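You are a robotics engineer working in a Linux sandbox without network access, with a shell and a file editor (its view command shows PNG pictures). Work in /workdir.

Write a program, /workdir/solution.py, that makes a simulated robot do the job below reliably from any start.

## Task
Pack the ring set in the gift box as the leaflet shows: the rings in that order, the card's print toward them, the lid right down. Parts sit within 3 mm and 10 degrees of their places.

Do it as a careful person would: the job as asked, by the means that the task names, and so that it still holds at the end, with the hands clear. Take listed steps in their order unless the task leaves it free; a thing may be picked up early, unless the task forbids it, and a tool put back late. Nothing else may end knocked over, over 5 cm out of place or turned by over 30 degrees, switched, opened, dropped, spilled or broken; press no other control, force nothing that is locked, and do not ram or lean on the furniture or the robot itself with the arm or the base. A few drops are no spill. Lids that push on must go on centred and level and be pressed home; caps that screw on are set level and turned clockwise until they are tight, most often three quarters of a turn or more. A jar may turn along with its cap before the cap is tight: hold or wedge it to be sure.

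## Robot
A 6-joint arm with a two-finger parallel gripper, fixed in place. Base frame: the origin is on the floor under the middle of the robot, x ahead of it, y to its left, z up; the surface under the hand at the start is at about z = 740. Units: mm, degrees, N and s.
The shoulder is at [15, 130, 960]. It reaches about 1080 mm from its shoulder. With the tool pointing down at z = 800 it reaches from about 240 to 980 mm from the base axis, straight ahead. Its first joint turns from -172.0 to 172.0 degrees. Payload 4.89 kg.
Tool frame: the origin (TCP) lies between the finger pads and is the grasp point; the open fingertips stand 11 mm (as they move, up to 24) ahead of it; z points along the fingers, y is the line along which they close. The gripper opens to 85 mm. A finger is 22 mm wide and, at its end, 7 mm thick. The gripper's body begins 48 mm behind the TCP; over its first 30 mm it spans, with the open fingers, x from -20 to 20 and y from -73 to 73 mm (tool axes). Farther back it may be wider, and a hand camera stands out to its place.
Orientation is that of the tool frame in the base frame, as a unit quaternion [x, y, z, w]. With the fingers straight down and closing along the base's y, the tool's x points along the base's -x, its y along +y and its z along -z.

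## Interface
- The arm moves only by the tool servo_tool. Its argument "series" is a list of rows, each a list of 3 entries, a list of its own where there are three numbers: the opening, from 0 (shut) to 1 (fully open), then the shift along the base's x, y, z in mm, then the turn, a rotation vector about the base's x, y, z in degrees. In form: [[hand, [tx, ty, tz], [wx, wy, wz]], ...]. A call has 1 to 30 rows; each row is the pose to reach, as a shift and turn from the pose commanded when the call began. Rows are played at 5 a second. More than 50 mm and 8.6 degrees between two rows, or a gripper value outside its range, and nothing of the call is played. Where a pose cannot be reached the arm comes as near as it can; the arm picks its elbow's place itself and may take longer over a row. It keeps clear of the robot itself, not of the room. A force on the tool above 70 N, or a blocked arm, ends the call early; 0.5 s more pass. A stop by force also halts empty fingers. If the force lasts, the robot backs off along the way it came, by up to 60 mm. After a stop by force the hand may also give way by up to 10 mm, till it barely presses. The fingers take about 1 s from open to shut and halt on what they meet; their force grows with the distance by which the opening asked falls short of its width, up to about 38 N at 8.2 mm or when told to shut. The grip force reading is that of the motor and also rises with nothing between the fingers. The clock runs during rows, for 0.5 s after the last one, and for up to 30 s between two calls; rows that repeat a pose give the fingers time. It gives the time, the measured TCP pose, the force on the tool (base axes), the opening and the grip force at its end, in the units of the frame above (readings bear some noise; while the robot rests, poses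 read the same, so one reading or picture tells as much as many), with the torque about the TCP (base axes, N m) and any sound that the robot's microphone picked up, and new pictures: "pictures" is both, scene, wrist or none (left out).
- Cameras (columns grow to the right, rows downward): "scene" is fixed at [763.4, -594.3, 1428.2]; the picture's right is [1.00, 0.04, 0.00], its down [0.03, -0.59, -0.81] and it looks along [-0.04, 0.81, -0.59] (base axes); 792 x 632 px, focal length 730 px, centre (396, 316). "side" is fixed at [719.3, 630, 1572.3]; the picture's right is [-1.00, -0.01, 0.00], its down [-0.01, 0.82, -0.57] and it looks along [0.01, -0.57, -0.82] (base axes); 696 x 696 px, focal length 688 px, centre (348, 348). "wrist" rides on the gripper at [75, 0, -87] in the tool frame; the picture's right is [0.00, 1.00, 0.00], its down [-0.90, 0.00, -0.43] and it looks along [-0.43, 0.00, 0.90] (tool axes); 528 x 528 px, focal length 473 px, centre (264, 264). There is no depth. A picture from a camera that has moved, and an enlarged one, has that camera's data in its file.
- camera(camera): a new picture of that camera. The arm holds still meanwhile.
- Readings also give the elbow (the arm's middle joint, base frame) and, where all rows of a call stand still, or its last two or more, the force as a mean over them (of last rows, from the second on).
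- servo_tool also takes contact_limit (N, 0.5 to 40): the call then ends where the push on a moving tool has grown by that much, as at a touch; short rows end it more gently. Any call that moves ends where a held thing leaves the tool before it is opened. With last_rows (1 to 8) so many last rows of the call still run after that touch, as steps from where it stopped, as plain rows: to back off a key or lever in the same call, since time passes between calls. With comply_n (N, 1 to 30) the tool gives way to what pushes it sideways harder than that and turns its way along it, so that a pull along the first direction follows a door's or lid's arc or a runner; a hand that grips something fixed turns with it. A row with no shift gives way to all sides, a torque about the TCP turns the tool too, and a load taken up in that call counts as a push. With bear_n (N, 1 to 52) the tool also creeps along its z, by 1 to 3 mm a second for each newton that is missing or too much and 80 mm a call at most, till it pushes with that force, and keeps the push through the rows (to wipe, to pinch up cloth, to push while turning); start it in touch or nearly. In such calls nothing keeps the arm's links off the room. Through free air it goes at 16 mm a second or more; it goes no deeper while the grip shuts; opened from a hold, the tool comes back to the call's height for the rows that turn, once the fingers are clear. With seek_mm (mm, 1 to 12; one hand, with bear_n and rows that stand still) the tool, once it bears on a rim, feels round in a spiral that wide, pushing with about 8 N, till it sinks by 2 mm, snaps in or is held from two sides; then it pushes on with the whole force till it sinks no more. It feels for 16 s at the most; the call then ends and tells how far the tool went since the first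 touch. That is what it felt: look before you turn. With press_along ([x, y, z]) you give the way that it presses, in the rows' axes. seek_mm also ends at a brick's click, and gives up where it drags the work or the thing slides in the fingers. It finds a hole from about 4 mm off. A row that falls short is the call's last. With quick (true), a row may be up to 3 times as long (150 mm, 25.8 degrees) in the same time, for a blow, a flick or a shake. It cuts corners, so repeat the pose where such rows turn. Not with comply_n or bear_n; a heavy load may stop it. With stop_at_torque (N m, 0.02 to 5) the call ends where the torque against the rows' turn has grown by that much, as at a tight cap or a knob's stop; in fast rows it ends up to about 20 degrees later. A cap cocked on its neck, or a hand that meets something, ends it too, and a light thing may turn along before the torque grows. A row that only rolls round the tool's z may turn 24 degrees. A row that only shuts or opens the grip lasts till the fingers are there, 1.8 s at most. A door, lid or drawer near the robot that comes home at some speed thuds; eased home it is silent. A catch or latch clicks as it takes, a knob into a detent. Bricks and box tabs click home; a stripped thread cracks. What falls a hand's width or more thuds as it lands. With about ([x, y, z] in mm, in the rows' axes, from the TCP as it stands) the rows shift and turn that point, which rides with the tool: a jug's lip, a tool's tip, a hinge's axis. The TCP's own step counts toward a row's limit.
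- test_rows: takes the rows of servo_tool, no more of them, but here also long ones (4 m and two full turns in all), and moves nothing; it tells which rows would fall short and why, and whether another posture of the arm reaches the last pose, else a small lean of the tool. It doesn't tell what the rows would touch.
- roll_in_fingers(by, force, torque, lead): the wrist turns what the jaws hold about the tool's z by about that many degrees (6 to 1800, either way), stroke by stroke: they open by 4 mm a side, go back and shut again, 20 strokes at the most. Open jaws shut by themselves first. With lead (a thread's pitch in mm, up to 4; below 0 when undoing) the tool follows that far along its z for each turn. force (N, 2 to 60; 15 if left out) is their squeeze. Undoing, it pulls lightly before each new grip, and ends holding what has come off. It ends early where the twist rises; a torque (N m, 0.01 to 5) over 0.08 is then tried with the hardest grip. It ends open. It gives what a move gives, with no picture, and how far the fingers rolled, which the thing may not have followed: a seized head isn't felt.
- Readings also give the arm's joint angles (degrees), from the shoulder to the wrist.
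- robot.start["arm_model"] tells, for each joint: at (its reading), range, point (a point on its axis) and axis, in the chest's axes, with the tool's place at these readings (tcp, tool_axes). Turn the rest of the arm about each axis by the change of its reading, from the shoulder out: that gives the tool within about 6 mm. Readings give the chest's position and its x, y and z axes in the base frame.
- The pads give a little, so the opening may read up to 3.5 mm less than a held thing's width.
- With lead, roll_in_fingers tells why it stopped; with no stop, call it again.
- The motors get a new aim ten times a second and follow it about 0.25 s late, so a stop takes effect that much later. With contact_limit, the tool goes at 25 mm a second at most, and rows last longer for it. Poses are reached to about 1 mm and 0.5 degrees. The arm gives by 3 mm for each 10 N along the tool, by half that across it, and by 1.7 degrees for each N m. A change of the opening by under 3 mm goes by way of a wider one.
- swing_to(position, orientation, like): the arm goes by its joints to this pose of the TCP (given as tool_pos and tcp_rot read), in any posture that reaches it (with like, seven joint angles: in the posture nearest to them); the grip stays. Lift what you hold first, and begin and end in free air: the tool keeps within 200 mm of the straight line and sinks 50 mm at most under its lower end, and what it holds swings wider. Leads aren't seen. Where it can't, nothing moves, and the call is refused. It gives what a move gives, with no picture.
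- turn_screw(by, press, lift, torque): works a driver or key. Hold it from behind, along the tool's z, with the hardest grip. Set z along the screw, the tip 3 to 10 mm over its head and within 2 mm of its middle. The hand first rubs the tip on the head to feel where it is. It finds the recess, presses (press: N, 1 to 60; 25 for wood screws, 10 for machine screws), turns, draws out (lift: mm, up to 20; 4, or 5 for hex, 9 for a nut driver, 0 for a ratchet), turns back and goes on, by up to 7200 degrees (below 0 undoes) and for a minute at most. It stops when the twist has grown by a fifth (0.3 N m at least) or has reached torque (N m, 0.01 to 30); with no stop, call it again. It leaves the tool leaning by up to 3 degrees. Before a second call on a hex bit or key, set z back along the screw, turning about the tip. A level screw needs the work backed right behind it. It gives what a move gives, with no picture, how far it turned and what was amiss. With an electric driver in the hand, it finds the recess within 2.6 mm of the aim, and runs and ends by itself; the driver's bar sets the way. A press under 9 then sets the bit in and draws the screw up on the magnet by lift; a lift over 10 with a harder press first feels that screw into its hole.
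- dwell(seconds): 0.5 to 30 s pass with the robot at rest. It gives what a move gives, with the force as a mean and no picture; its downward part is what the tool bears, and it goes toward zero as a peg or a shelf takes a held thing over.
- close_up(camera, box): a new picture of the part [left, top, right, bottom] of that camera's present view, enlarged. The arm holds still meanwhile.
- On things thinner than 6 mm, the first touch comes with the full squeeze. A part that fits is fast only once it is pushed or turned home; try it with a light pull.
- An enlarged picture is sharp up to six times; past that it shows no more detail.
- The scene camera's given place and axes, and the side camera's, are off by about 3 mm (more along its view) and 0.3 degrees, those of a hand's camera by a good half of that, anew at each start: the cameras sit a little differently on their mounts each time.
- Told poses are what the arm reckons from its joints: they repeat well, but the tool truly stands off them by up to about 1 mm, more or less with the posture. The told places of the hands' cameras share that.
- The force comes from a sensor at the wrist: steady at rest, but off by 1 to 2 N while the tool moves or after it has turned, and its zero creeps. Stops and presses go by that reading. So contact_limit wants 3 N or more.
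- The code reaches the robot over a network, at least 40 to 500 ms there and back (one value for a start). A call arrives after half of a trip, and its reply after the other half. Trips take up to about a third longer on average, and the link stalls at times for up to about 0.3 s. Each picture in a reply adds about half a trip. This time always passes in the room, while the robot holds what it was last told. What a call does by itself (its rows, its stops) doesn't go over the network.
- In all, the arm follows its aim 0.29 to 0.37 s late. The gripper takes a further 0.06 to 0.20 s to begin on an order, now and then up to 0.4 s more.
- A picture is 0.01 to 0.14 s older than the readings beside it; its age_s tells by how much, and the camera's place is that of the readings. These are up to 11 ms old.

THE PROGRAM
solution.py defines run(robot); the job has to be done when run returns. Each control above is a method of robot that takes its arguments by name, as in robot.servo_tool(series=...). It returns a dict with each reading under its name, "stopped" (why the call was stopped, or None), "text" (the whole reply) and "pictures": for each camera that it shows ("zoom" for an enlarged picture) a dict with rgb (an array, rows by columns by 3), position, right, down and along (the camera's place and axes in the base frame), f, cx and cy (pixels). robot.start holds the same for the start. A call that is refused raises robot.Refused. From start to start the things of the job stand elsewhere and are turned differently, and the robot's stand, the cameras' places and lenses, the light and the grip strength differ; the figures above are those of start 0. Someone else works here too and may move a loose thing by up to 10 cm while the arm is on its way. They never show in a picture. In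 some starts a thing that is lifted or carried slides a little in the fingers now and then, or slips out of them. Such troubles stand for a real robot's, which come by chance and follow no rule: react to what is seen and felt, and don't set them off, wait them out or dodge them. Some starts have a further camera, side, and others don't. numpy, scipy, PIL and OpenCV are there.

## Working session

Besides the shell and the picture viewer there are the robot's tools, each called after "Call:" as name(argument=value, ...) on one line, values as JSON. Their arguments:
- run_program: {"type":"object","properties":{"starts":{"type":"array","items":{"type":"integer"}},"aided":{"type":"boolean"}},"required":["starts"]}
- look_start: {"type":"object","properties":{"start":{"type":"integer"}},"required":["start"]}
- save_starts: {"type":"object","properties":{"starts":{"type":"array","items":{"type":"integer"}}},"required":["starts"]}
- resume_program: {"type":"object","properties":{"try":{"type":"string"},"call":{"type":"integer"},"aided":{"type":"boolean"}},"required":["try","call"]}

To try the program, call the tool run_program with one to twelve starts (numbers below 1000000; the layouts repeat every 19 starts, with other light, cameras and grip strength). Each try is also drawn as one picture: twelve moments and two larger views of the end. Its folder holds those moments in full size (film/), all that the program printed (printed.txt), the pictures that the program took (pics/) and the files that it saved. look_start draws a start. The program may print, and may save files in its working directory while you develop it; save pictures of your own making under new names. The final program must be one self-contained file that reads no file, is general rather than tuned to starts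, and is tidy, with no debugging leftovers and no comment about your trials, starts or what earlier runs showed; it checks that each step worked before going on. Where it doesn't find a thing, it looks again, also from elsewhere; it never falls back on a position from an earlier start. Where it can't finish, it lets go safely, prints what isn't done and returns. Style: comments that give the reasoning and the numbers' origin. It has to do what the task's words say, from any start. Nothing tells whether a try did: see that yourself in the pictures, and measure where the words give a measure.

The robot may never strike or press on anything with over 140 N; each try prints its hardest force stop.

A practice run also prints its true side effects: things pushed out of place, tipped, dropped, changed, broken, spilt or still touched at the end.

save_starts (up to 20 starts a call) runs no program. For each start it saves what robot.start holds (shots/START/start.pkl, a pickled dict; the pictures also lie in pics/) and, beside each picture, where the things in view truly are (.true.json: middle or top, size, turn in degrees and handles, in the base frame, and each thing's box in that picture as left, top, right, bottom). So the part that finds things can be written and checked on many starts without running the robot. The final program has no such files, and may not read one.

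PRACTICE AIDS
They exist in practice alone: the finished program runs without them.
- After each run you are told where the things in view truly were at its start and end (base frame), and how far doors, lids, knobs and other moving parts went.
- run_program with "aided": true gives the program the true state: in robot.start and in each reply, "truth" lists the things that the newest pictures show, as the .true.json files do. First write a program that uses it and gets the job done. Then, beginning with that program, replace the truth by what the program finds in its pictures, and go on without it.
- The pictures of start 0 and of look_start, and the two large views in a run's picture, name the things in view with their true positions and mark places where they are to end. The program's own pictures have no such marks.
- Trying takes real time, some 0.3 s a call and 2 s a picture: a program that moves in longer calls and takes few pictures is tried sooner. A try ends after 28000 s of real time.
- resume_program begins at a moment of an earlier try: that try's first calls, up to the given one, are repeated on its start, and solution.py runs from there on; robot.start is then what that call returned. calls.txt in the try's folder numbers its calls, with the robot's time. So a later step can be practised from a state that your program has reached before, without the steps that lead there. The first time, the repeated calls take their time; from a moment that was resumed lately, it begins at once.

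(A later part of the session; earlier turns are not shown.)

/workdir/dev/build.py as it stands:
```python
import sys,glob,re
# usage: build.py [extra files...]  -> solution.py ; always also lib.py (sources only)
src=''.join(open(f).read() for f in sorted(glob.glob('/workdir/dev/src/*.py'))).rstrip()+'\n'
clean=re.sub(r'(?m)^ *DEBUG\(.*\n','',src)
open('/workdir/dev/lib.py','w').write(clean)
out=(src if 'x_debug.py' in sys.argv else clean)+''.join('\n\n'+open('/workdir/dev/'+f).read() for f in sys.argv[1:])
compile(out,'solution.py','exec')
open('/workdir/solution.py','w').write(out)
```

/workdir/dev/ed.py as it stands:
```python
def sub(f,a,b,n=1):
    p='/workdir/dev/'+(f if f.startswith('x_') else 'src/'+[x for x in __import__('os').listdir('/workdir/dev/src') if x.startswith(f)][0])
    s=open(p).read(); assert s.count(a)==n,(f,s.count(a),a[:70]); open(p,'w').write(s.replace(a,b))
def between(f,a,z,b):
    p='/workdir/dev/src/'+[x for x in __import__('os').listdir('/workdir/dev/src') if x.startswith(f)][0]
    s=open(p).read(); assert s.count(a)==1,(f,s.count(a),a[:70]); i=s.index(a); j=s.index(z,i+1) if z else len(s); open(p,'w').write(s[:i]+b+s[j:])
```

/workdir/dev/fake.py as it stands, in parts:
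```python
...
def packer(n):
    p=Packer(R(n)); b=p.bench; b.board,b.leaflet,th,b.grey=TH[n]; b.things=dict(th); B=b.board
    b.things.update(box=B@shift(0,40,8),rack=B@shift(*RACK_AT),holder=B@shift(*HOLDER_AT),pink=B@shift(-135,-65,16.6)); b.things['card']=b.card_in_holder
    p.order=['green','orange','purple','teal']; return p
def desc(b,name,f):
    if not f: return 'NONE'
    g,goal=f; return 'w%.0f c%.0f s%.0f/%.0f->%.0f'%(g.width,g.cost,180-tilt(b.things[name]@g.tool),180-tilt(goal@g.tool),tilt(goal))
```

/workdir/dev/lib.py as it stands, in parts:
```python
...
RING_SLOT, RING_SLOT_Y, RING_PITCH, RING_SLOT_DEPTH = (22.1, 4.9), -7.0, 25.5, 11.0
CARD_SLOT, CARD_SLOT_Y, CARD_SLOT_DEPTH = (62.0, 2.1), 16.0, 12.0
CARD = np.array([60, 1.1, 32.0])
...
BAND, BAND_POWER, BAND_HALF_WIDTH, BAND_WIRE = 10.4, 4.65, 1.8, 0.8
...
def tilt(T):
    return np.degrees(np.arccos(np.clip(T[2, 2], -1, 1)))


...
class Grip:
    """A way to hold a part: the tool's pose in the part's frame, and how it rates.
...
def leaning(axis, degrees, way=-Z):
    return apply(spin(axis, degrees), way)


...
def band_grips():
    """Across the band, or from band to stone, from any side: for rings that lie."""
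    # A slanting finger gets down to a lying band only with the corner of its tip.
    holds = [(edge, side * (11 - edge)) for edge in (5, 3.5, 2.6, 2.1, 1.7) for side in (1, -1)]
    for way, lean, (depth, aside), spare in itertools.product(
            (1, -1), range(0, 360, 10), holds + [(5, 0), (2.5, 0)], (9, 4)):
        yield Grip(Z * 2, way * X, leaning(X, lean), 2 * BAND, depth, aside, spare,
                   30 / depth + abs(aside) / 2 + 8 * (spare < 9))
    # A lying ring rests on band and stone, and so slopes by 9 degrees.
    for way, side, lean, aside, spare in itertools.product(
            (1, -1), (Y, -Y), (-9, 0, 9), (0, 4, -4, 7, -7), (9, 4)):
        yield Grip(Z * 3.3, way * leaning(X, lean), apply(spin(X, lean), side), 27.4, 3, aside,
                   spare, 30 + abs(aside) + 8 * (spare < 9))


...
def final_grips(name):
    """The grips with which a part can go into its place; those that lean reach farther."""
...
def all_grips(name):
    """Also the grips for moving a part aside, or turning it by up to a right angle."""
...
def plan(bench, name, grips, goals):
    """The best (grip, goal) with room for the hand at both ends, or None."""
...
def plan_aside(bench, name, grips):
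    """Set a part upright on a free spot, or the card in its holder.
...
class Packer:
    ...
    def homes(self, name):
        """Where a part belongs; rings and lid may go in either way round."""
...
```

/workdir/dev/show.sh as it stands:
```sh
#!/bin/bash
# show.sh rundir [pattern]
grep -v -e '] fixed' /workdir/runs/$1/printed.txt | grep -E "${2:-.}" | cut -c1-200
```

```bash
cd /workdir/dev && ls; cat x_debug.py; ls ../runs; ./show.sh 012_start23 | head -150
```

```text
base0.py
build.py
cal.pkl
ds.py
e1.py
e2.py
e3.py
e4.py
ed.py
fake.py
lib.py
m_fing.py
m_pad.py
m_rest.py
m_ring.py
meas.py
mont.py
show.sh
src
st.py
t1.py
t2.py
t3.py
t_cal.py
t_col.py
t_find.py
things.pkl
x_collect.py
x_debug.py
x_fine.py
import pickle, time, traceback
np.set_printoptions(precision=2,suppress=True,linewidth=200)
_S={'truth':{},'n':0,'calls':0,'last':None}
CAP=650
def _tr(name,T):
    key={'box':'blue gift box','pad':'ring pad','card':'care card','lid':'clear lid'}.get(name,name+' stone ring'); t=_S['truth'].get(key)
    if T is None: return 'none'
    c=apply(T,Z*3.2*(name in STONE_COLOURS)); s='at %s yaw %.1f tilt %.1f'%(c.round(1),heading(T[:3,0]),tilt(T))
    return s+(' TRUE %s %s %s'%(t['centre'],t['yaw'],t['tilt']) if t else '')
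def DEBUG(kind,name,*a):
    r=_S['last']; pre='[%d %.0fs] %s %s'%(_S['calls'],r['time'],kind,name)
    if kind in('measure','expect','last','held','target'):
        rating,T,views=a[:3]; _S['n']+=1
        print(pre,'#%d'%_S['n'],'%.2f/%d'%(rating,len(views)),_tr(name,T),*(['d',step_between(pose(),inv(a[3])@T)] if len(a)>3 else []))
        ims=[]
        for v in views:
            im=v.rgb.copy()
            if T is not None:
                P,_,off,cl=find_edges(v,OUTLINES[name],T,.5)
                for p,c in zip(v.project(P),cl): cv2.circle(im,tuple(np.int32(np.round(p*16))),16,(255,0,0) if c>.5 else (0,0,255),-1,cv2.LINE_AA,4)
            ims.append(cv2.resize(im,(im.shape[1]*528//im.shape[0],528)))
        cv2.imwrite('d%03d_%s_%s.jpg'%(_S['n'],kind,name),np.hstack(ims)[...,::-1])
        pickle.dump((kind,name,rating,T,[{k:x for k,x in v.__dict__.items() if k!='lab'} for v in views],a[3:]),open('d%03d.pkl'%_S['n'],'wb'))
    elif kind=='plan':
        cost,p=a[0]
        print(pre,'%.0f'%cost,*([] if p is None else ['w',p[0].width,'spare',p[0].spare,'cost %.0f'%p[0].cost,'slants %.0f %.0f'%(180-tilt(a[1]@p[0].tool),180-tilt(p[1]@p[0].tool)),'goal',p[1][:3,3]]))
    elif kind=='fixed': print(pre,'%.2f'%a[0],step_between(pose(),a[1]))
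    else: print(pre,*a,'w',r['gripper_width'],r['finger_force'],'F',r['force'])
class _Proxy:
    def __init__(s,r): s.r=r; s.start=r.start; s.Refused=r.Refused; _S['last']=r.start
    def __getattr__(s,n):
        def f(**k):
            if _S['calls']>CAP: raise KeyError('cap')
            r=getattr(s.r,n)(**k); _S['calls']+=1
            for t in r.get('truth') or []: _S['truth'][t['name']]=t
            if 'tool_pos' in r: _S['last']=r
            known=('stopped','text','time','tool_pos','tcp_rot','force','wrist_torque','gripper_width','finger_force','joint angles','elbow',"joints allow a turn about the tool's z of",'chest position','chest axes','truth','pictures')
            extra={k:v for k,v in r.items() if k not in known and 'mean' not in k and not k.startswith('stopped')}
            if n=='servo_tool' and (extra or r['stopped']): print('   [%d]'%_S['calls'],'NOTE',(r['stopped'] or '')[:70],extra)
            return r
        return f
_run=run
def run(robot):
    try: _run(_Proxy(robot))
    except Exception: print(traceback.format_exc()[-1500:])
002_start0
003_start0
004_start8
005_start19
006_start20
006_start21
006_start22
006_start23
006_start24
006_start25
006_start26
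006_start27
006_start28
007_start29
007_start30
007_start31
007_start32
007_start33
007_start34
007_start35
007_start36
007_start37
008_start4
009_start4
009_start7
010_start23
011_start23
012_start23
012_start3
012_start5
[26 42s] board 0.9536591226892666 [734.06  80.97 752.11] -45.04538163629739 w 85.2 0.1 F [-1.7, 1.1, 2.6]
The leaflet's order: green, orange, purple, teal
[32 56s] stock pink w 85.2 0.1 F [-1.8, 0.9, 1.7]
[36 65s] measure pink #1 0.84/2 at [592.4 130.7 771.5] yaw -45.5 tilt 0.1 TRUE [591.0, 132.0, 772.0] -45.0 0
[36 65s] stock pad w 85.2 0.1 F [0.1, 0.5, 0.4]
[40 74s] measure pad #2 0.97/2 at [449.4 214.8 757.3] yaw 157.7 tilt 7.2 TRUE [448.0, 215.0, 757.0] -22.0 7
[40 74s] stock green w 85.2 0.0 F [-3.5, 1.5, 2.9]
[44 83s] measure green #3 0.94/2 at [688.3 157.8 765.1] yaw 115.7 tilt 0.2 TRUE [687.0, 158.0, 766.0] -65.0 0
[44 83s] stock orange w 85.2 0.0 F [-4.8, 2.5, 3.2]
[48 91s] measure orange #4 0.95/2 at [581.7 203.9 765.1] yaw 149.2 tilt 0.7 TRUE [581.0, 204.0, 766.0] 149.0 0
[48 91s] stock purple w 85.2 0.1 F [-3.0, 1.4, 2.1]
[52 99s] measure purple #5 0.90/2 at [637.8 114.8 765.8] yaw -15.2 tilt 0.2 TRUE [637.0, 116.0, 766.0] -15.0 0
[52 99s] stock teal w 85.2 0.1 F [-4.5, 1.7, 3.3]
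[56 107s] measure teal #6 0.97/2 at [550.  278.  753.5] yaw 119.9 tilt 0.3 TRUE [549.0, 279.0, 754.0] 120.0 0
[56 107s] stock card w 85.2 0.1 F [-2.5, 1.8, 1.5]
[60 116s] expect card #7 0.90/2 at [786.4 -63.8 771.8] yaw -44.9 tilt 0.4 TRUE [786.0, -63.0, 771.0] -45.0 0 d [-0.61 -0.24  0.67  0.37  0.15  0.17]
[60 116s] stock lid w 85.2 0.1 F [3.3, -1.4, -1.8]
[64 135s] measure lid #8 0.34/2 at [449.8 207.2 775.7] yaw 160.5 tilt 85.2 TRUE [878.0, -6.0, 770.0] -45.0 0
[68 146s] measure lid #9 0.85/2 at [878.4  -7.  770.8] yaw 135.0 tilt 0.4 TRUE [878.0, -6.0, 770.0] -45.0 0
[72 158s] expect pad #10 0.88/2 at [449.3 214.7 757.2] yaw -22.6 tilt 6.6 TRUE [448.0, 215.0, 757.0] -22.0 7 d [-0.07 -0.04 -0.05  0.36  0.68 -0.32]
[72 158s] home pad [-295.28 -146.95  -10.26    1.48   -6.81   22.59] w 85.2 0.0 F [1.6, -0.4, -1.2]
[72 158s] plan pad 15 w 48.0 spare 16 cost 0 slants 7 0 goal [761.88 109.62 767.11]
[76 168s] last pad #11 0.02/1 at [449.3 214.6 756.9] yaw -22.4 tilt 6.9 TRUE [446.0, 294.0, 751.0] -42.0 0 d [ 0.06 -0.02 -0.   -0.    0.    0.  ]
Trying again: the pad is no longer where it was.
[84 182s] stock pad w 85.2 0.1 F [-1.2, 0.9, 1.6]
[88 192s] expect pad #12 0.03/2 at [449.5 214.4 756.8] yaw -22.8 tilt 7.2 TRUE [446.0, 294.0, 751.0] -42.0 0 d [ 0.33 -0.19 -0.13  0.17 -0.27 -0.37]
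[88 192s] measure pad #13 0.84/2 at [447.9 293.9 750.2] yaw 138.4 tilt 0.2 TRUE [446.0, 294.0, 751.0] -42.0 0
[88 192s] stock card w 85.2 0.1 F [-1.3, 0.8, 1.0]
[92 202s] expect card #14 0.90/2 at [786.2 -63.6 771.2] yaw -45.2 tilt 1.4 TRUE [786.0, -63.0, 771.0] -45.0 0 d [-0.22  0.02 -0.61 -1.76  0.04 -0.29]
[96 212s] expect pad #15 0.89/2 at [447.3 293.7 750.8] yaw -41.6 tilt 0.3 TRUE [446.0, 294.0, 751.0] -42.0 0 d [-0.19 -0.55  0.85 -0.67 -0.13 -0.  ]
[96 212s] home pad [-352.45  -92.5   -16.31    0.03   -0.1     3.43] w 85.2 0.0 F [1.0, 0.2, -0.3]
[96 212s] plan pad 12 w 48.0 spare 16 cost 0 slants 0 0 goal [761.88 109.62 767.11]
[99 216s] last pad #16 0.95/1 at [447.5 293.7 750.9] yaw -41.6 tilt 0.1 TRUE [446.0, 294.0, 751.0] -42.0 0 d [ 0.02  0.18  0.06  0.   -0.   -0.  ]
[102 222s] gripped pad w 48.0 25.5 F [0.0, -0.5, 0.9]
[106 228s] target box #17 1.00/1 at [761.9 109.6 760.1] yaw -45.0 tilt 0.0 TRUE [761.0, 110.0, 760.0] -45.0 0 d [-0.01 -0.02  0.    0.    0.    0.  ]
[108 228s] held pad #18 0.94/3 at [762.2 109.4 789.7] yaw -45.2 tilt 0.3 TRUE [761.0, 110.0, 790.0] -45.0 0 d [-0.03  0.02  0.4   0.42 -0.02 -0.05]
[111 233s] settled 1 [ 0.16 -0.26 -0.  ] w 48.0 25.3 F [-0.3, -0.2, 0.2]
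   [112] NOTE stopped in row 8: the force on the tool changed by as much as was aske {}
[112 235s] lowered pad [ 0.36  0.04 10.31  0.11 -0.12 -0.17] w 48.0 25.7 F [-0.1, -0.1, -0.7]
[116 238s] target box #19 0.96/1 at [762.1 109.6 760.1] yaw -45.0 tilt 0.0 TRUE [761.0, 110.0, 760.0] -45.0 0 d [ 0.17  0.08  0.    0.    0.   -0.01]
[118 238s] held pad #20 0.94/3 at [761.4 110.  788.8] yaw -44.6 tilt 0.2 TRUE [761.0, 111.0, 789.0] -45.0 1 d [ 0.02 -0.02 -0.02 -0.03 -0.11  0.02]
[124 246s] settled 4 [-0.3  -0.46  0.  ] w 48.0 25.1 F [0.5, -0.4, 0.0]
   [125] NOTE stopped in row 19: the force on the tool changed by as much as was ask {}
[125 251s] lowered pad [ 0.2  -0.36 -0.01  0.11 -0.21 -0.03] w 48.0 25.4 F [-0.2, 0.4, 1.1]
[133 264s] expect pad #21 0.95/2 at [762.7 109.4 766.8] yaw -45.1 tilt 0.1 TRUE [762.0, 110.0, 767.0] -45.0 0 d [ 0.1   0.35 -0.31 -0.09  0.03 -0.08]
[133 264s] home pad [ 0.72  0.39 -0.39  0.11 -0.06 -0.11] w 84.8 0.1 F [2.5, -0.9, -1.7]
The pad is in its place.
[145 291s] expect green #22 0.92/2 at [688.5 157.7 765.4] yaw 115.1 tilt 0.1 TRUE [687.0, 158.0, 766.0] -65.0 0 d [-0.23 -0.1   0.26  0.13  0.13 -0.66]
[145 291s] home green [ 48.31  11.5  -14.94  -0.07   0.   -19.8 ] w 84.8 0.0 F [-2.4, 1.1, 1.3]
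[145 291s] plan green 2 w 11 spare 9 cost 0 slants 0 0 goal [730.69 131.56 777.11]
[148 298s] last green #23 0.87/1 at [688.3 157.6 765.4] yaw 115.1 tilt 0.1 TRUE [687.0, 158.0, 766.0] -65.0 0 d [ 0.03  0.22 -0.    0.    0.    0.01]
[151 303s] gripped green w 10.8 25.5 F [0.2, -0.3, 0.2]
[155 308s] target pad #24 0.89/1 at [762.6 109.  766.7] yaw -45.1 tilt 0.1 TRUE [762.0, 110.0, 767.0] -45.0 0 d [ 0.27 -0.31  0.01  0.   -0.    0.  ]
[157 308s] held green #25 0.76/3 at [730.3 130.8 801.5] yaw 135.1 tilt 1.3 TRUE [729.0, 132.0, 801.0] -45.0 1 d [ 0.4   0.57  0.46  1.11 -0.03  0.09]
[159 313s] settled 0 [ 0.14 -0.3   0.  ] w 10.8 26.2 F [-0.3, 0.2, -0.1]
   [160] NOTE stopped in row 18: the force on the tool changed by as much as was ask {}
[160 318s] lowered green [ 0.24 -0.6   0.67  0.01 -0.01  0.21] w 10.8 26.0 F [0.2, -0.2, 0.1]
[168 330s] expect green #26 0.76/2 at [730.9 131.2 780.7] yaw 134.5 tilt 0.6 TRUE [730.0, 132.0, 781.0] -45.0 0 d [ 0.52 -0.48 -0.33 -0.56 -0.01 -0.56]
[168 330s] measure green #27 0.78/2 at [731.1 131.4 780.7] yaw 135.0 tilt 2.6 TRUE [730.0, 132.0, 781.0] -45.0 0
[171 339s] expect green #28 0.81/3 at [730.9 131.  780.6] yaw 135.9 tilt 0.3 TRUE [730.0, 132.0, 781.0] -45.0 0 d [ 0.35 -0.31 -0.36  0.23  0.21  0.81]
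[171 339s] home green [-0.5   0.24  0.32  0.22  0.21  1.01] w 85.2 0.2 F [-3.8, 1.3, 1.7]
The green ring is in its place.
[181 358s] expect orange #29 0.95/2 at [581.8 203.7 765.4] yaw 148.5 tilt 0.8 TRUE [581.0, 204.0, 766.0] 149.0 0 d [-0.21  0.09  0.21 -0.11  0.13 -0.64]
[181 358s] home orange [181.65  54.64 -14.95  -0.25   0.79  13.67] w 85.2 0.0 F [-2.3, 0.9, 0.9]
[181 358s] plan orange 3 w 11 spare 9 cost 0 slants 1 0 goal [748.68 113.48 777.11]
[184 364s] last orange #30 0.85/1 at [581.7 203.5 765.4] yaw 148.5 tilt 0.8 TRUE [581.0, 204.0, 766.0] 149.0 0 d [-0.02  0.22  0.01  0.   -0.    0.01]
[187 369s] gripped orange w 11.2 25.6 F [0.4, -0.1, 0.0]
[191 374s] target pad #31 0.84/1 at [762.6 109.1 766.7] yaw -45.1 tilt 0.1 TRUE [762.0, 110.0, 767.0] -45.0 0 d [ 0.11 -0.25  0.01  0.   -0.    0.  ]
[193 374s] held orange #32 0.76/3 at [748.  113.2 802.5] yaw 135.0 tilt 4.4 TRUE [747.0, 114.0, 802.0] 136.0 5 d [ 0.09  1.62  0.92  4.85 -0.27  0.19]
[196 379s] target pad #33 0.92/1 at [762.7 109.3 766.7] yaw -45.1 tilt 0.1 TRUE [762.0, 110.0, 767.0] -45.0 0 d [ 0.09 -0.05  0.01  0.   -0.   -0.  ]
[198 379s] held orange #34 0.79/3 at [748.1 113.1 802.1] yaw 135.3 tilt 1.1 TRUE [747.0, 114.0, 802.0] 136.0 1 d [ 0.21  0.19  0.28  0.87 -0.15  0.31]
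[204 389s] settled 4 [ 0.44  0.5  -0.  ] w 10.8 24.2 F [0.3, 0.7, 0.2]
   [205] NOTE stopped in row 17: the force on the tool changed by as much as was ask {}
[205 393s] lowered orange [ 0.44  0.5   0.32 -0.05  0.08  0.06] w 10.8 23.8 F [-0.1, 0.2, 1.1]
[213 406s] expect orange #35 0.87/2 at [749.  113.9 780.4] yaw 135.4 tilt 0.4 TRUE [748.0, 115.0, 781.0] 135.0 0 d [ 0.16  0.06 -0.21  0.19 -0.22  0.46]
[213 406s] home orange [ 0.13 -0.51  0.12  0.27 -0.24  0.52] w 85.2 0.0 F [2.4, -0.8, -1.6]
The orange ring is in its place.
[225 434s] expect purple #36 0.88/2 at [637.8 114.6 765.7] yaw -15.4 tilt 0.5 TRUE [637.0, 116.0, 766.0] -15.0 0 d [ 0.05 -0.14 -0.13  0.21 -0.54 -0.14]
[225 434s] home purple [-104.5   -77.78  -14.62    0.18   -0.52   29.77] w 85.2 0.1 F [-3.1, 0.8, 1.7]
[225 434s] plan purple 4 w 11 spare 9 cost 0 slants 1 0 goal [766.67  95.41 777.11]
[228 439s] last purple #37 0.77/1 at [637.9 114.8 765.7] yaw -15.4 tilt 0.5 TRUE [637.0, 116.0, 766.0] -15.0 0 d [ 0.04  0.21  0.01 -0.    0.    0.  ]
[231 444s] gripped purple w 10.8 26.6 F [0.3, 0.3, 0.0]
[235 449s] target pad #38 0.97/1 at [763.1 109.7 766.7] yaw -45.2 tilt 0.1 TRUE [762.0, 110.0, 767.0] -45.0 0 d [ 0.11  0.52  0.01 -0.   -0.   -0.02]
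[237 449s] held purple #39 0.75/3 at [765.9  95.7 801.2] yaw -45.1 tilt 0.8 TRUE [765.0, 96.0, 801.0] -45.0 1 d [-0.51 -0.32  0.4   0.19  0.7  -0.  ]
[243 459s] settled 4 [-0.41  0.56  0.  ] w 10.8 27.1 F [0.0, -0.1, -0.6]
   [244] NOTE stopped in row 18: the force on the tool changed by as much as was ask {}
[244 463s] lowered purple [-0.51  0.46  0.55  0.14  0.07  0.12] w 10.8 26.4 F [0.5, 0.2, 0.4]
[252 476s] expect purple #40 0.87/2 at [766.7  96.4 780.6] yaw -45.0 tilt 0.3 TRUE [766.0, 97.0, 781.0] -45.0 0 d [-0.05  0.2  -0.32 -0.38 -0.12  0.05]
[252 476s] home purple [-0.71  0.71  0.24 -0.33  0.03  0.15] w 85.2 0.0 F [2.6, -1.6, -1.3]
The purple ring is in its place.
[264 505s] expect teal #41 0.92/2 at [549.9 278.  753.7] yaw 120.1 tilt 0.2 TRUE [549.0, 279.0, 754.0] 120.0 0 d [ 0.02  0.03  0.25  0.02 -0.18  0.22]
[264 505s] home teal [307.81  24.82 -26.57  -0.13   0.14 -14.76] w 85.2 0.1 F [-3.0, 0.9, 2.5]
[264 505s] plan teal 3 w 11 spare 9 cost 0 slants 0 0 goal [784.66  77.33 777.11]
[267 511s] last teal #42 0.83/1 at [549.9 278.1 753.8] yaw 120.1 tilt 0.2 TRUE [549.0, 279.0, 754.0] 120.0 0 d [ 0.07 -0.05  0.01 -0.    0.    0.  ]
[270 517s] gripped teal w 10.8 26.3 F [-0.3, 0.1, 0.3]
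[274 523s] target pad #43 0.92/1 at [762.9 109.7 766.7] yaw -45.1 tilt 0.1 TRUE [762.0, 111.0, 767.0] -45.0 0 d [-0.06  0.36  0.   -0.    0.    0.02]
[276 523s] held teal #44 0.83/3 at [784.8  77.6 800.9] yaw 134.3 tilt 2.9 TRUE [784.0, 78.0, 801.0] 134.0 2 d [-0.02 -0.5   0.17 -2.42 -1.29 -0.35]
[278 526s] settled 0 [-0.18 -0.08 -0.  ] w 10.8 26.4 F [-0.3, -0.1, -0.3]
   [279] NOTE stopped in row 18: the force on the tool changed by as much as was ask {}
[279 530s] lowered teal [ 0.22 -0.28  0.53 -0.27  0.03  0.11] w 10.8 26.1 F [-0.4, -0.3, 0.5]
[287 543s] expect teal #45 0.77/2 at [785.6  77.3 780.4] yaw 135.2 tilt 0.5 TRUE [785.0, 78.0, 781.0] 135.0 0 d [-0.37 -0.45 -0.46  0.03  0.32  0.2 ]
[287 543s] measure teal #46 0.78/2 at [785.8  77.4 780.3] yaw -45.2 tilt 0.7 TRUE [785.0, 78.0, 781.0] 135.0 0
[289 548s] expect teal #47 0.75/3 at [785.7  77.3 780.6] yaw 134.9 tilt 0.5 TRUE [785.0, 78.0, 781.0] 135.0 0 d [-0.36 -0.53 -0.27 -0.68 -0.24 -0.07]
[289 548s] home teal [-0.75 -0.74  0.27 -0.46 -0.08  0.06] w 85.2 0.0 F [6.5, -2.0, -4.0]
The teal ring is in its place.
[301 572s] expect card #48 0.90/2 at [786.6 -64.  771.4] yaw -44.8 tilt 1.1 TRUE [786.0, -63.0, 771.0] -45.0 0 d [ 0.5  -0.04  0.2   2.44  0.21  0.35]
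[301 572s] home card [ 139.76 -121.32  -10.34    1.05    0.4     0.32] w 85.2 0.2 F [7.3, -2.6, -4.8]
[301 572s] plan card 29 w 1.1 spare 7 cost 7 slants 10 10 goal [773.98 120.67 781.71]
[304 577s] last card #49 0.91/1 at [786.8 -63.6 771.4] yaw -44.9 tilt 1.1 TRUE [786.0, -63.0, 771.0] -45.0 0 d [-0.07  0.4  -0.01 -0.01  0.   -0.04]
[307 582s] gripped card w 0.8 36.1 F [-0.4, -1.1, -0.2]
[311 588s] target pad #50 0.80/1 at [763.1 109.6 766.7] yaw -45.2 tilt 0.1 TRUE [762.0, 110.0, 767.0] -45.0 0 d [ 0.19  0.43  0.   -0.    0.   -0.02]
[313 588s] held card #51 0.81/3 at [773.6 121.3 803.5] yaw -45.0 tilt 0.5 TRUE [773.0, 122.0, 803.0] -45.0 0 d [-0.72 -0.33 -0.17 -0.18 -0.74 -0.09]
[319 596s] settled 4 [ 0.32 -0.01  0.  ] w 0.8 36.2 F [-0.2, 0.0, -0.6]
   [320] NOTE stopped in row 17: the force on the tool changed by as much as was ask {}
[320 600s] lowered card [ 0.02 -0.31  1.16 -0.47  0.23 -0.41] w 0.8 36.0 F [-0.2, -0.1, 1.5]
[328 614s] expect card #52 0.95/2 at [774.5 120.3 783. ] yaw -45.4 tilt 1.2 TRUE [774.0, 121.0, 783.0] -45.0 0 d [ 0.08  0.15  0.17 -0.74  0.12  0.22]
[328 614s] home card [ 0.61  0.13  1.31 -1.23 -0.05 -0.21] w 85.2 0.0 F [2.3, -1.1, -1.2]
The card is in its place.
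[333 624s] expect pad #53 0.79/2 at [763.2 109.8 767. ] yaw -45.2 tilt 0.1 TRUE [762.0, 110.0, 767.0] -45.0 0 d [ 0.12  0.65  0.26 -0.04  0.02 -0.11]
[333 624s] home pad [ 0.93  0.99 -0.26  0.23 -0.04 -0.21] w 85.2 0.0 F [-3.4, 1.6, 2.2]
[337 631s] expect green #54 0.80/2 at [731.4 131.2 780.7] yaw 135.4 tilt 1.8 TRUE [730.0, 132.0, 781.0] -45.0 0 d [-0.24 -0.36  0.08  1.55  0.09 -0.5 ]
[337 631s] home green [-0.54  0.53  0.27  1.76  0.32  0.62] w 85.2 0.1 F [-6.6, 2.4, 4.4]
[341 637s] expect orange #55 0.79/2 at [749.3 113.9 780.6] yaw 135.2 tilt 0.6 TRUE [748.0, 115.0, 781.0] 135.0 0 d [-0.28 -0.2   0.13  0.33  0.02 -0.21]
[341 637s] measure orange #56 0.81/2 at [750.9 115.5 781. ] yaw -51.2 tilt 14.4 TRUE [748.0, 115.0, 781.0] 135.0 0
[341 637s] home orange [-0.18  3.19  0.62 14.27  2.12 -6.23] w 85.2 0.1 F [-4.1, 1.1, 1.7]
[341 637s] plan orange 41 w 11 spare 4 cost 8 slants 14 0 goal [749.26 113.77 777.25]
[344 644s] last orange #57 0.43/1 at [750.9 115.5 781. ] yaw -51.1 tilt 14.4 TRUE [748.0, 115.0, 781.0] 135.0 0 d [ 0.03  0.04  0.01 -0.    0.    0.  ]
Trying again: the orange ring is no longer where it was.
[356 668s] expect orange #58 0.54/2 at [750.6 115.6 780.7] yaw -50.8 tilt 13.3 TRUE [748.0, 115.0, 781.0] 135.0 0 d [-0.29 -0.26 -0.26 -1.43  1.22  0.11]
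[356 668s] measure orange #59 0.90/2 at [749.6 114.1 780.2] yaw 135.3 tilt 1.0 TRUE [748.0, 115.0, 781.0] 135.0 0
[356 668s] home orange [-0.05 -0.46 -0.28 -0.55  0.78  0.57] w 85.2 0.1 F [-7.1, 2.5, 4.1]
[360 676s] expect purple #60 0.93/2 at [767.1  96.4 780. ] yaw -45.3 tilt 1.1 TRUE [766.0, 97.0, 781.0] -45.0 0 d [ 0.36  0.33 -0.53  1.31 -0.49 -0.34]
[360 676s] home purple [-0.55  0.48 -0.42  0.98 -0.45 -0.09] w 85.2 0.0 F [-4.8, 1.8, 3.3]
[364 683s] expect teal #61 0.93/2 at [785.6  77.2 780.2] yaw 134.2 tilt 0.4 TRUE [784.0, 78.0, 781.0] 134.0 0 d [-0.03  0.13 -0.37  0.37  0.47 -0.74]
[364 683s] home teal [-0.58 -0.09 -0.24 -0.1   0.39 -0.58] w 85.2 0.1 F [-1.5, 0.3, 0.7]
[368 690s] expect card #62 0.98/2 at [774.7 120.4 782.8] yaw -45.4 tilt 0.7 TRUE [774.0, 121.0, 783.0] -45.0 0 d [ 0.12  0.18 -0.22  0.58 -0.02 -0.05]
[368 690s] home card [ 0.48 -0.28  0.95 -0.66 -0.07 -0.15] w 85.2 0.1 F [2.1, -0.8, -1.6]
[379 711s] expect lid #63 0.75/2 at [878.6  -7.2 770.5] yaw 134.9 tilt 0.5 TRUE [878.0, -6.0, 770.0] -45.0 0 d [-0.32  0.   -0.28  0.11  0.05 -0.05]
[379 711s] home lid [-164.25    0.36  -15.84    0.33    0.39    0.17] w 85.2 0.1 F [-6.7, 2.1, 4.1]
[379 711s] plan lid 2 w 55.0 spare 16 cost 0 slants 1 0 goal [763.2  109.64 786.35]
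   [382] NOTE stopped in row 10: the force on the tool changed by as much as was ask {}
[382 718s] pressed lid [-0.7  -0.43 23.39  0.3   0.13  0.3 ] w 0.0 35.6 F [-0.4, -0.2, 0.6]
[386 724s] last lid #64 0.72/1 at [878.4  -7.2 770.5] yaw 134.9 tilt 0.5 TRUE [878.0, -6.0, 770.0] -45.0 0 d [ 0.15  0.14 -0.02 -0.   -0.    0.02]
[389 730s] gripped lid w 54.8 25.4 F [-0.2, 0.4, 0.5]
[393 734s] target pad #65 0.81/1 at [763.6 109.7 766.8] yaw -45.2 tilt 0.2 TRUE [762.0, 110.0, 767.0] -45.0 0 d [ 0.2   0.25 -0.   -0.    0.   -0.  ]
[395 734s] held lid #66 0.56/3 at [763.4 110.9 822.4] yaw 134.9 tilt 0.8 TRUE [763.0, 111.0, 822.0] -45.0 1 d [ 0.6   0.05  0.15  0.27 -0.43  0.15]
[397 741s] settled 0 [-0.19  0.3   0.  ] w 54.8 25.9 F [-0.1, 0.0, -0.9]
   [398] NOTE stopped in row 16: the force on the tool changed by as much as was ask {}
[398 745s] lowered lid [-0.09  0.3   0.83  0.26 -0.06 -0.26] w 54.8 25.4 F [-0.6, -0.3, 0.6]
   [404] NOTE stopped in row 19: the force on the tool changed by as much as was ask {}
```

View /workdir/start0/pics/000_scene.png

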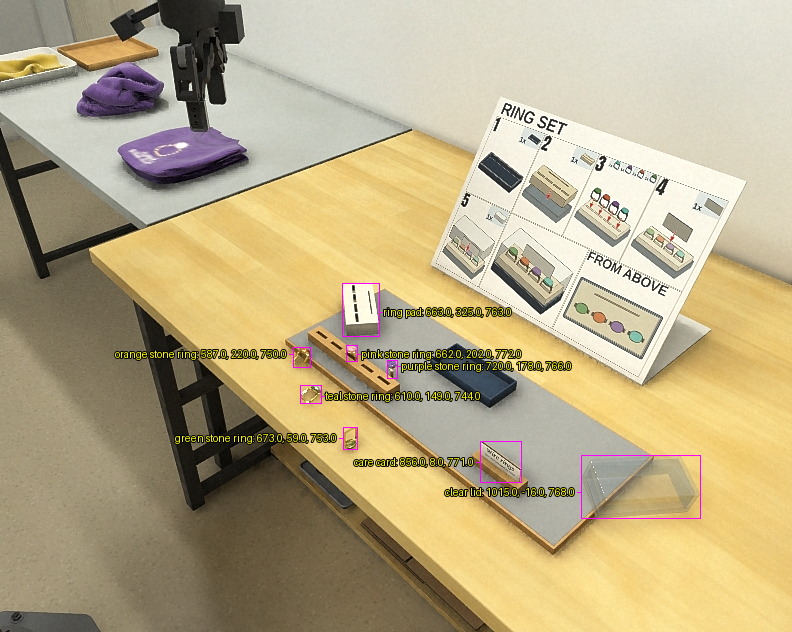

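```bash
cd /workdir/dev && cat > /tmp/e.py <<'EOF'
from ed import *
sub('10','(62.0, 2.1), 16.0, 12.0','(62.0, 2.1), 16.0, 11.0')
sub('60','''    for way, lean, (depth, aside), spare in itertools.product(
            (1, -1), range(0, 360, 10), holds + [(5, 0), (2.5, 0)], (9, 4)):
        yield Grip(Z * 2, way * X, leaning(X, lean), 2 * BAND, depth, aside, spare,
                   30 / depth + abs(aside) / 2 + 8 * (spare < 9))''','''    for way, lean, height, (depth, aside), spare in itertools.product(
            (1, -1), range(0, 360, 10), (2, 5), holds + [(5, 0), (2.5, 0)], (9, 4)):
        yield Grip(Z * height, way * X, leaning(X, lean), 2 * BAND, depth, aside, spare,
                   30 / depth + abs(aside) / 2 + height + 8 * (spare < 9))''')
EOF
python3 /tmp/e.py; cp /tmp/e.py e_tmp.py; python3 e_tmp.py; python3 build.py x_debug.py
cat > p1.py <<'EOF'
from fake import *
import lib
for n in (map(int,sys.argv[1:]) if sys.argv[1:] else range(19)):
    p=packer(n); b=p.bench; out=[]; t0=time.time()
    for name in p.steps:
        T=b.things[name]; s=f'{name}[t{tilt(T):.0f}]:'
        for k in range(4):
            f=plan(b,name,final_grips(name),p.homes(name))
            if f: s+=' FINAL '+desc(b,name,f); b.things[name]=f[1]; break
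            f=plan_aside(b,name,all_grips(name)); s+=' aside '+desc(b,name,f)
            if not f: b.things[name]=p.homes(name)[0]; break
            b.things[name]=f[1]
        if 'aside' in s or name=='lid': out.append(s)
    print(n,'%.0fs'%(time.time()-t0),' | '.join(out),flush=True)
EOF
python3 p1.py
```

```text
0 69s green[t173]: aside w21 c21 s26/69->81 aside w21 c21 s41/40->0 FINAL w11 c0 s0/0->0 | orange[t49]: aside w21 c21 s29/20->0 FINAL w11 c0 s0/0->0 | teal[t81]: aside w21 c21 s41/40->0 FINAL w11 c0 s0/0->0 | lid[t10]: FINAL w55 c14 s17/20->0
1 11s green[t80]: aside w21 c14 s1/1->81 aside w21 c21 s41/40->0 FINAL w11 c0 s0/0->0 | teal[t81]: aside w21 c21 s51/30->0 FINAL w11 c0 s0/0->0 | lid[t10]: FINAL w55 c0 s10/0->0
2 22s green[t81]: aside w21 c17 s1/1->81 aside w21 c21 s41/40->0 FINAL w11 c0 s0/0->0 | orange[t81]: aside w21 c21 s41/40->0 FINAL w11 c0 s0/0->0 | purple[t81]: aside w21 c14 s1/1->81 aside w21 c21 s41/40->0 FINAL w11 c0 s0/0->0 | lid[t1]: FINAL w55 c22 s32/32->0
3 0s lid[t0]: FINAL w55 c0 s0/0->0
4 0s lid[t0]: FINAL w55 c0 s0/0->0
5 2s teal[t81]: aside w21 c24 s41/40->0 FINAL w11 c0 s0/0->0 | lid[t11]: FINAL w55 c14 s9/20->0
6 6s orange[t51]: aside w21 c27 s33/20->0 FINAL w11 c0 s0/0->0 | teal[t81]: aside w21 c27 s41/40->0 FINAL w11 c0 s0/0->0 | lid[t10]: FINAL w55 c7 s1/10->0
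7 2s orange[t81]: aside w21 c21 s41/40->0 FINAL w11 c0 s0/0->0 | purple[t81]: aside w21 c21 s41/40->0 FINAL w11 c0 s0/0->0 | lid[t1]: FINAL w55 c0 s1/0->0
8 2s green[t79]: aside w21 c24 s40/40->0 FINAL w11 c0 s0/0->0 | orange[t81]: aside w21 c21 s41/40->0 FINAL w11 c0 s0/0->0 | lid[t0]: FINAL w55 c0 s0/0->0
9 3s orange[t82]: aside w27 c30 s1/0->81 aside w21 c21 s41/40->0 FINAL w11 c0 s0/0->0 | lid[t0]: FINAL w55 c0 s0/0->0
10 2s lid[t10]: FINAL w55 c39 s17/20->0
11 1s orange[t81]: aside w21 c21 s41/40->0 FINAL w11 c0 s0/0->0 | lid[t0]: FINAL w55 c0 s0/0->0
12 2s purple[t82]: aside w21 c21 s42/40->0 FINAL w11 c0 s0/0->0 | teal[t81]: aside w21 c21 s41/40->0 FINAL w11 c0 s0/0->0 | lid[t9]: FINAL w55 c0 s9/0->0
13 0s lid[t0]: FINAL w55 c0 s0/0->0
14 2s orange[t81]: aside w21 c21 s41/40->0 FINAL w11 c0 s0/0->0 | purple[t81]: aside w21 c21 s41/40->0 FINAL w11 c0 s0/0->0 | lid[t13]: FINAL w55 c14 s18/20->0
15 1s purple[t81]: aside w21 c21 s41/40->0 FINAL w11 c0 s0/0->0 | lid[t0]: FINAL w55 c0 s0/0->0
16 6s orange[t81]: aside w21 c21 s51/30->0 FINAL w11 c0 s0/0->0 | teal[t82]: aside w21 c27 s42/40->0 FINAL w11 c0 s0/0->0 | lid[t0]: FINAL w55 c0 s0/0->0
17 6s orange[t81]: aside w21 c21 s41/40->0 FINAL w11 c0 s0/0->0 | purple[t81]: aside w21 c27 s41/40->0 FINAL w11 c0 s0/0->0 | teal[t81]: aside w21 c21 s41/40->0 FINAL w11 c0 s0/0->0 | lid[t0]: FINAL w55 c0 s0/0->0
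18 1s lid[t10]: FINAL w55 c19 s2/10->0Traceback (most recent call last):
  File "/tmp/e.py", line 1, in <module>
    from ed import *
ModuleNotFoundError: No module named 'ed'
```

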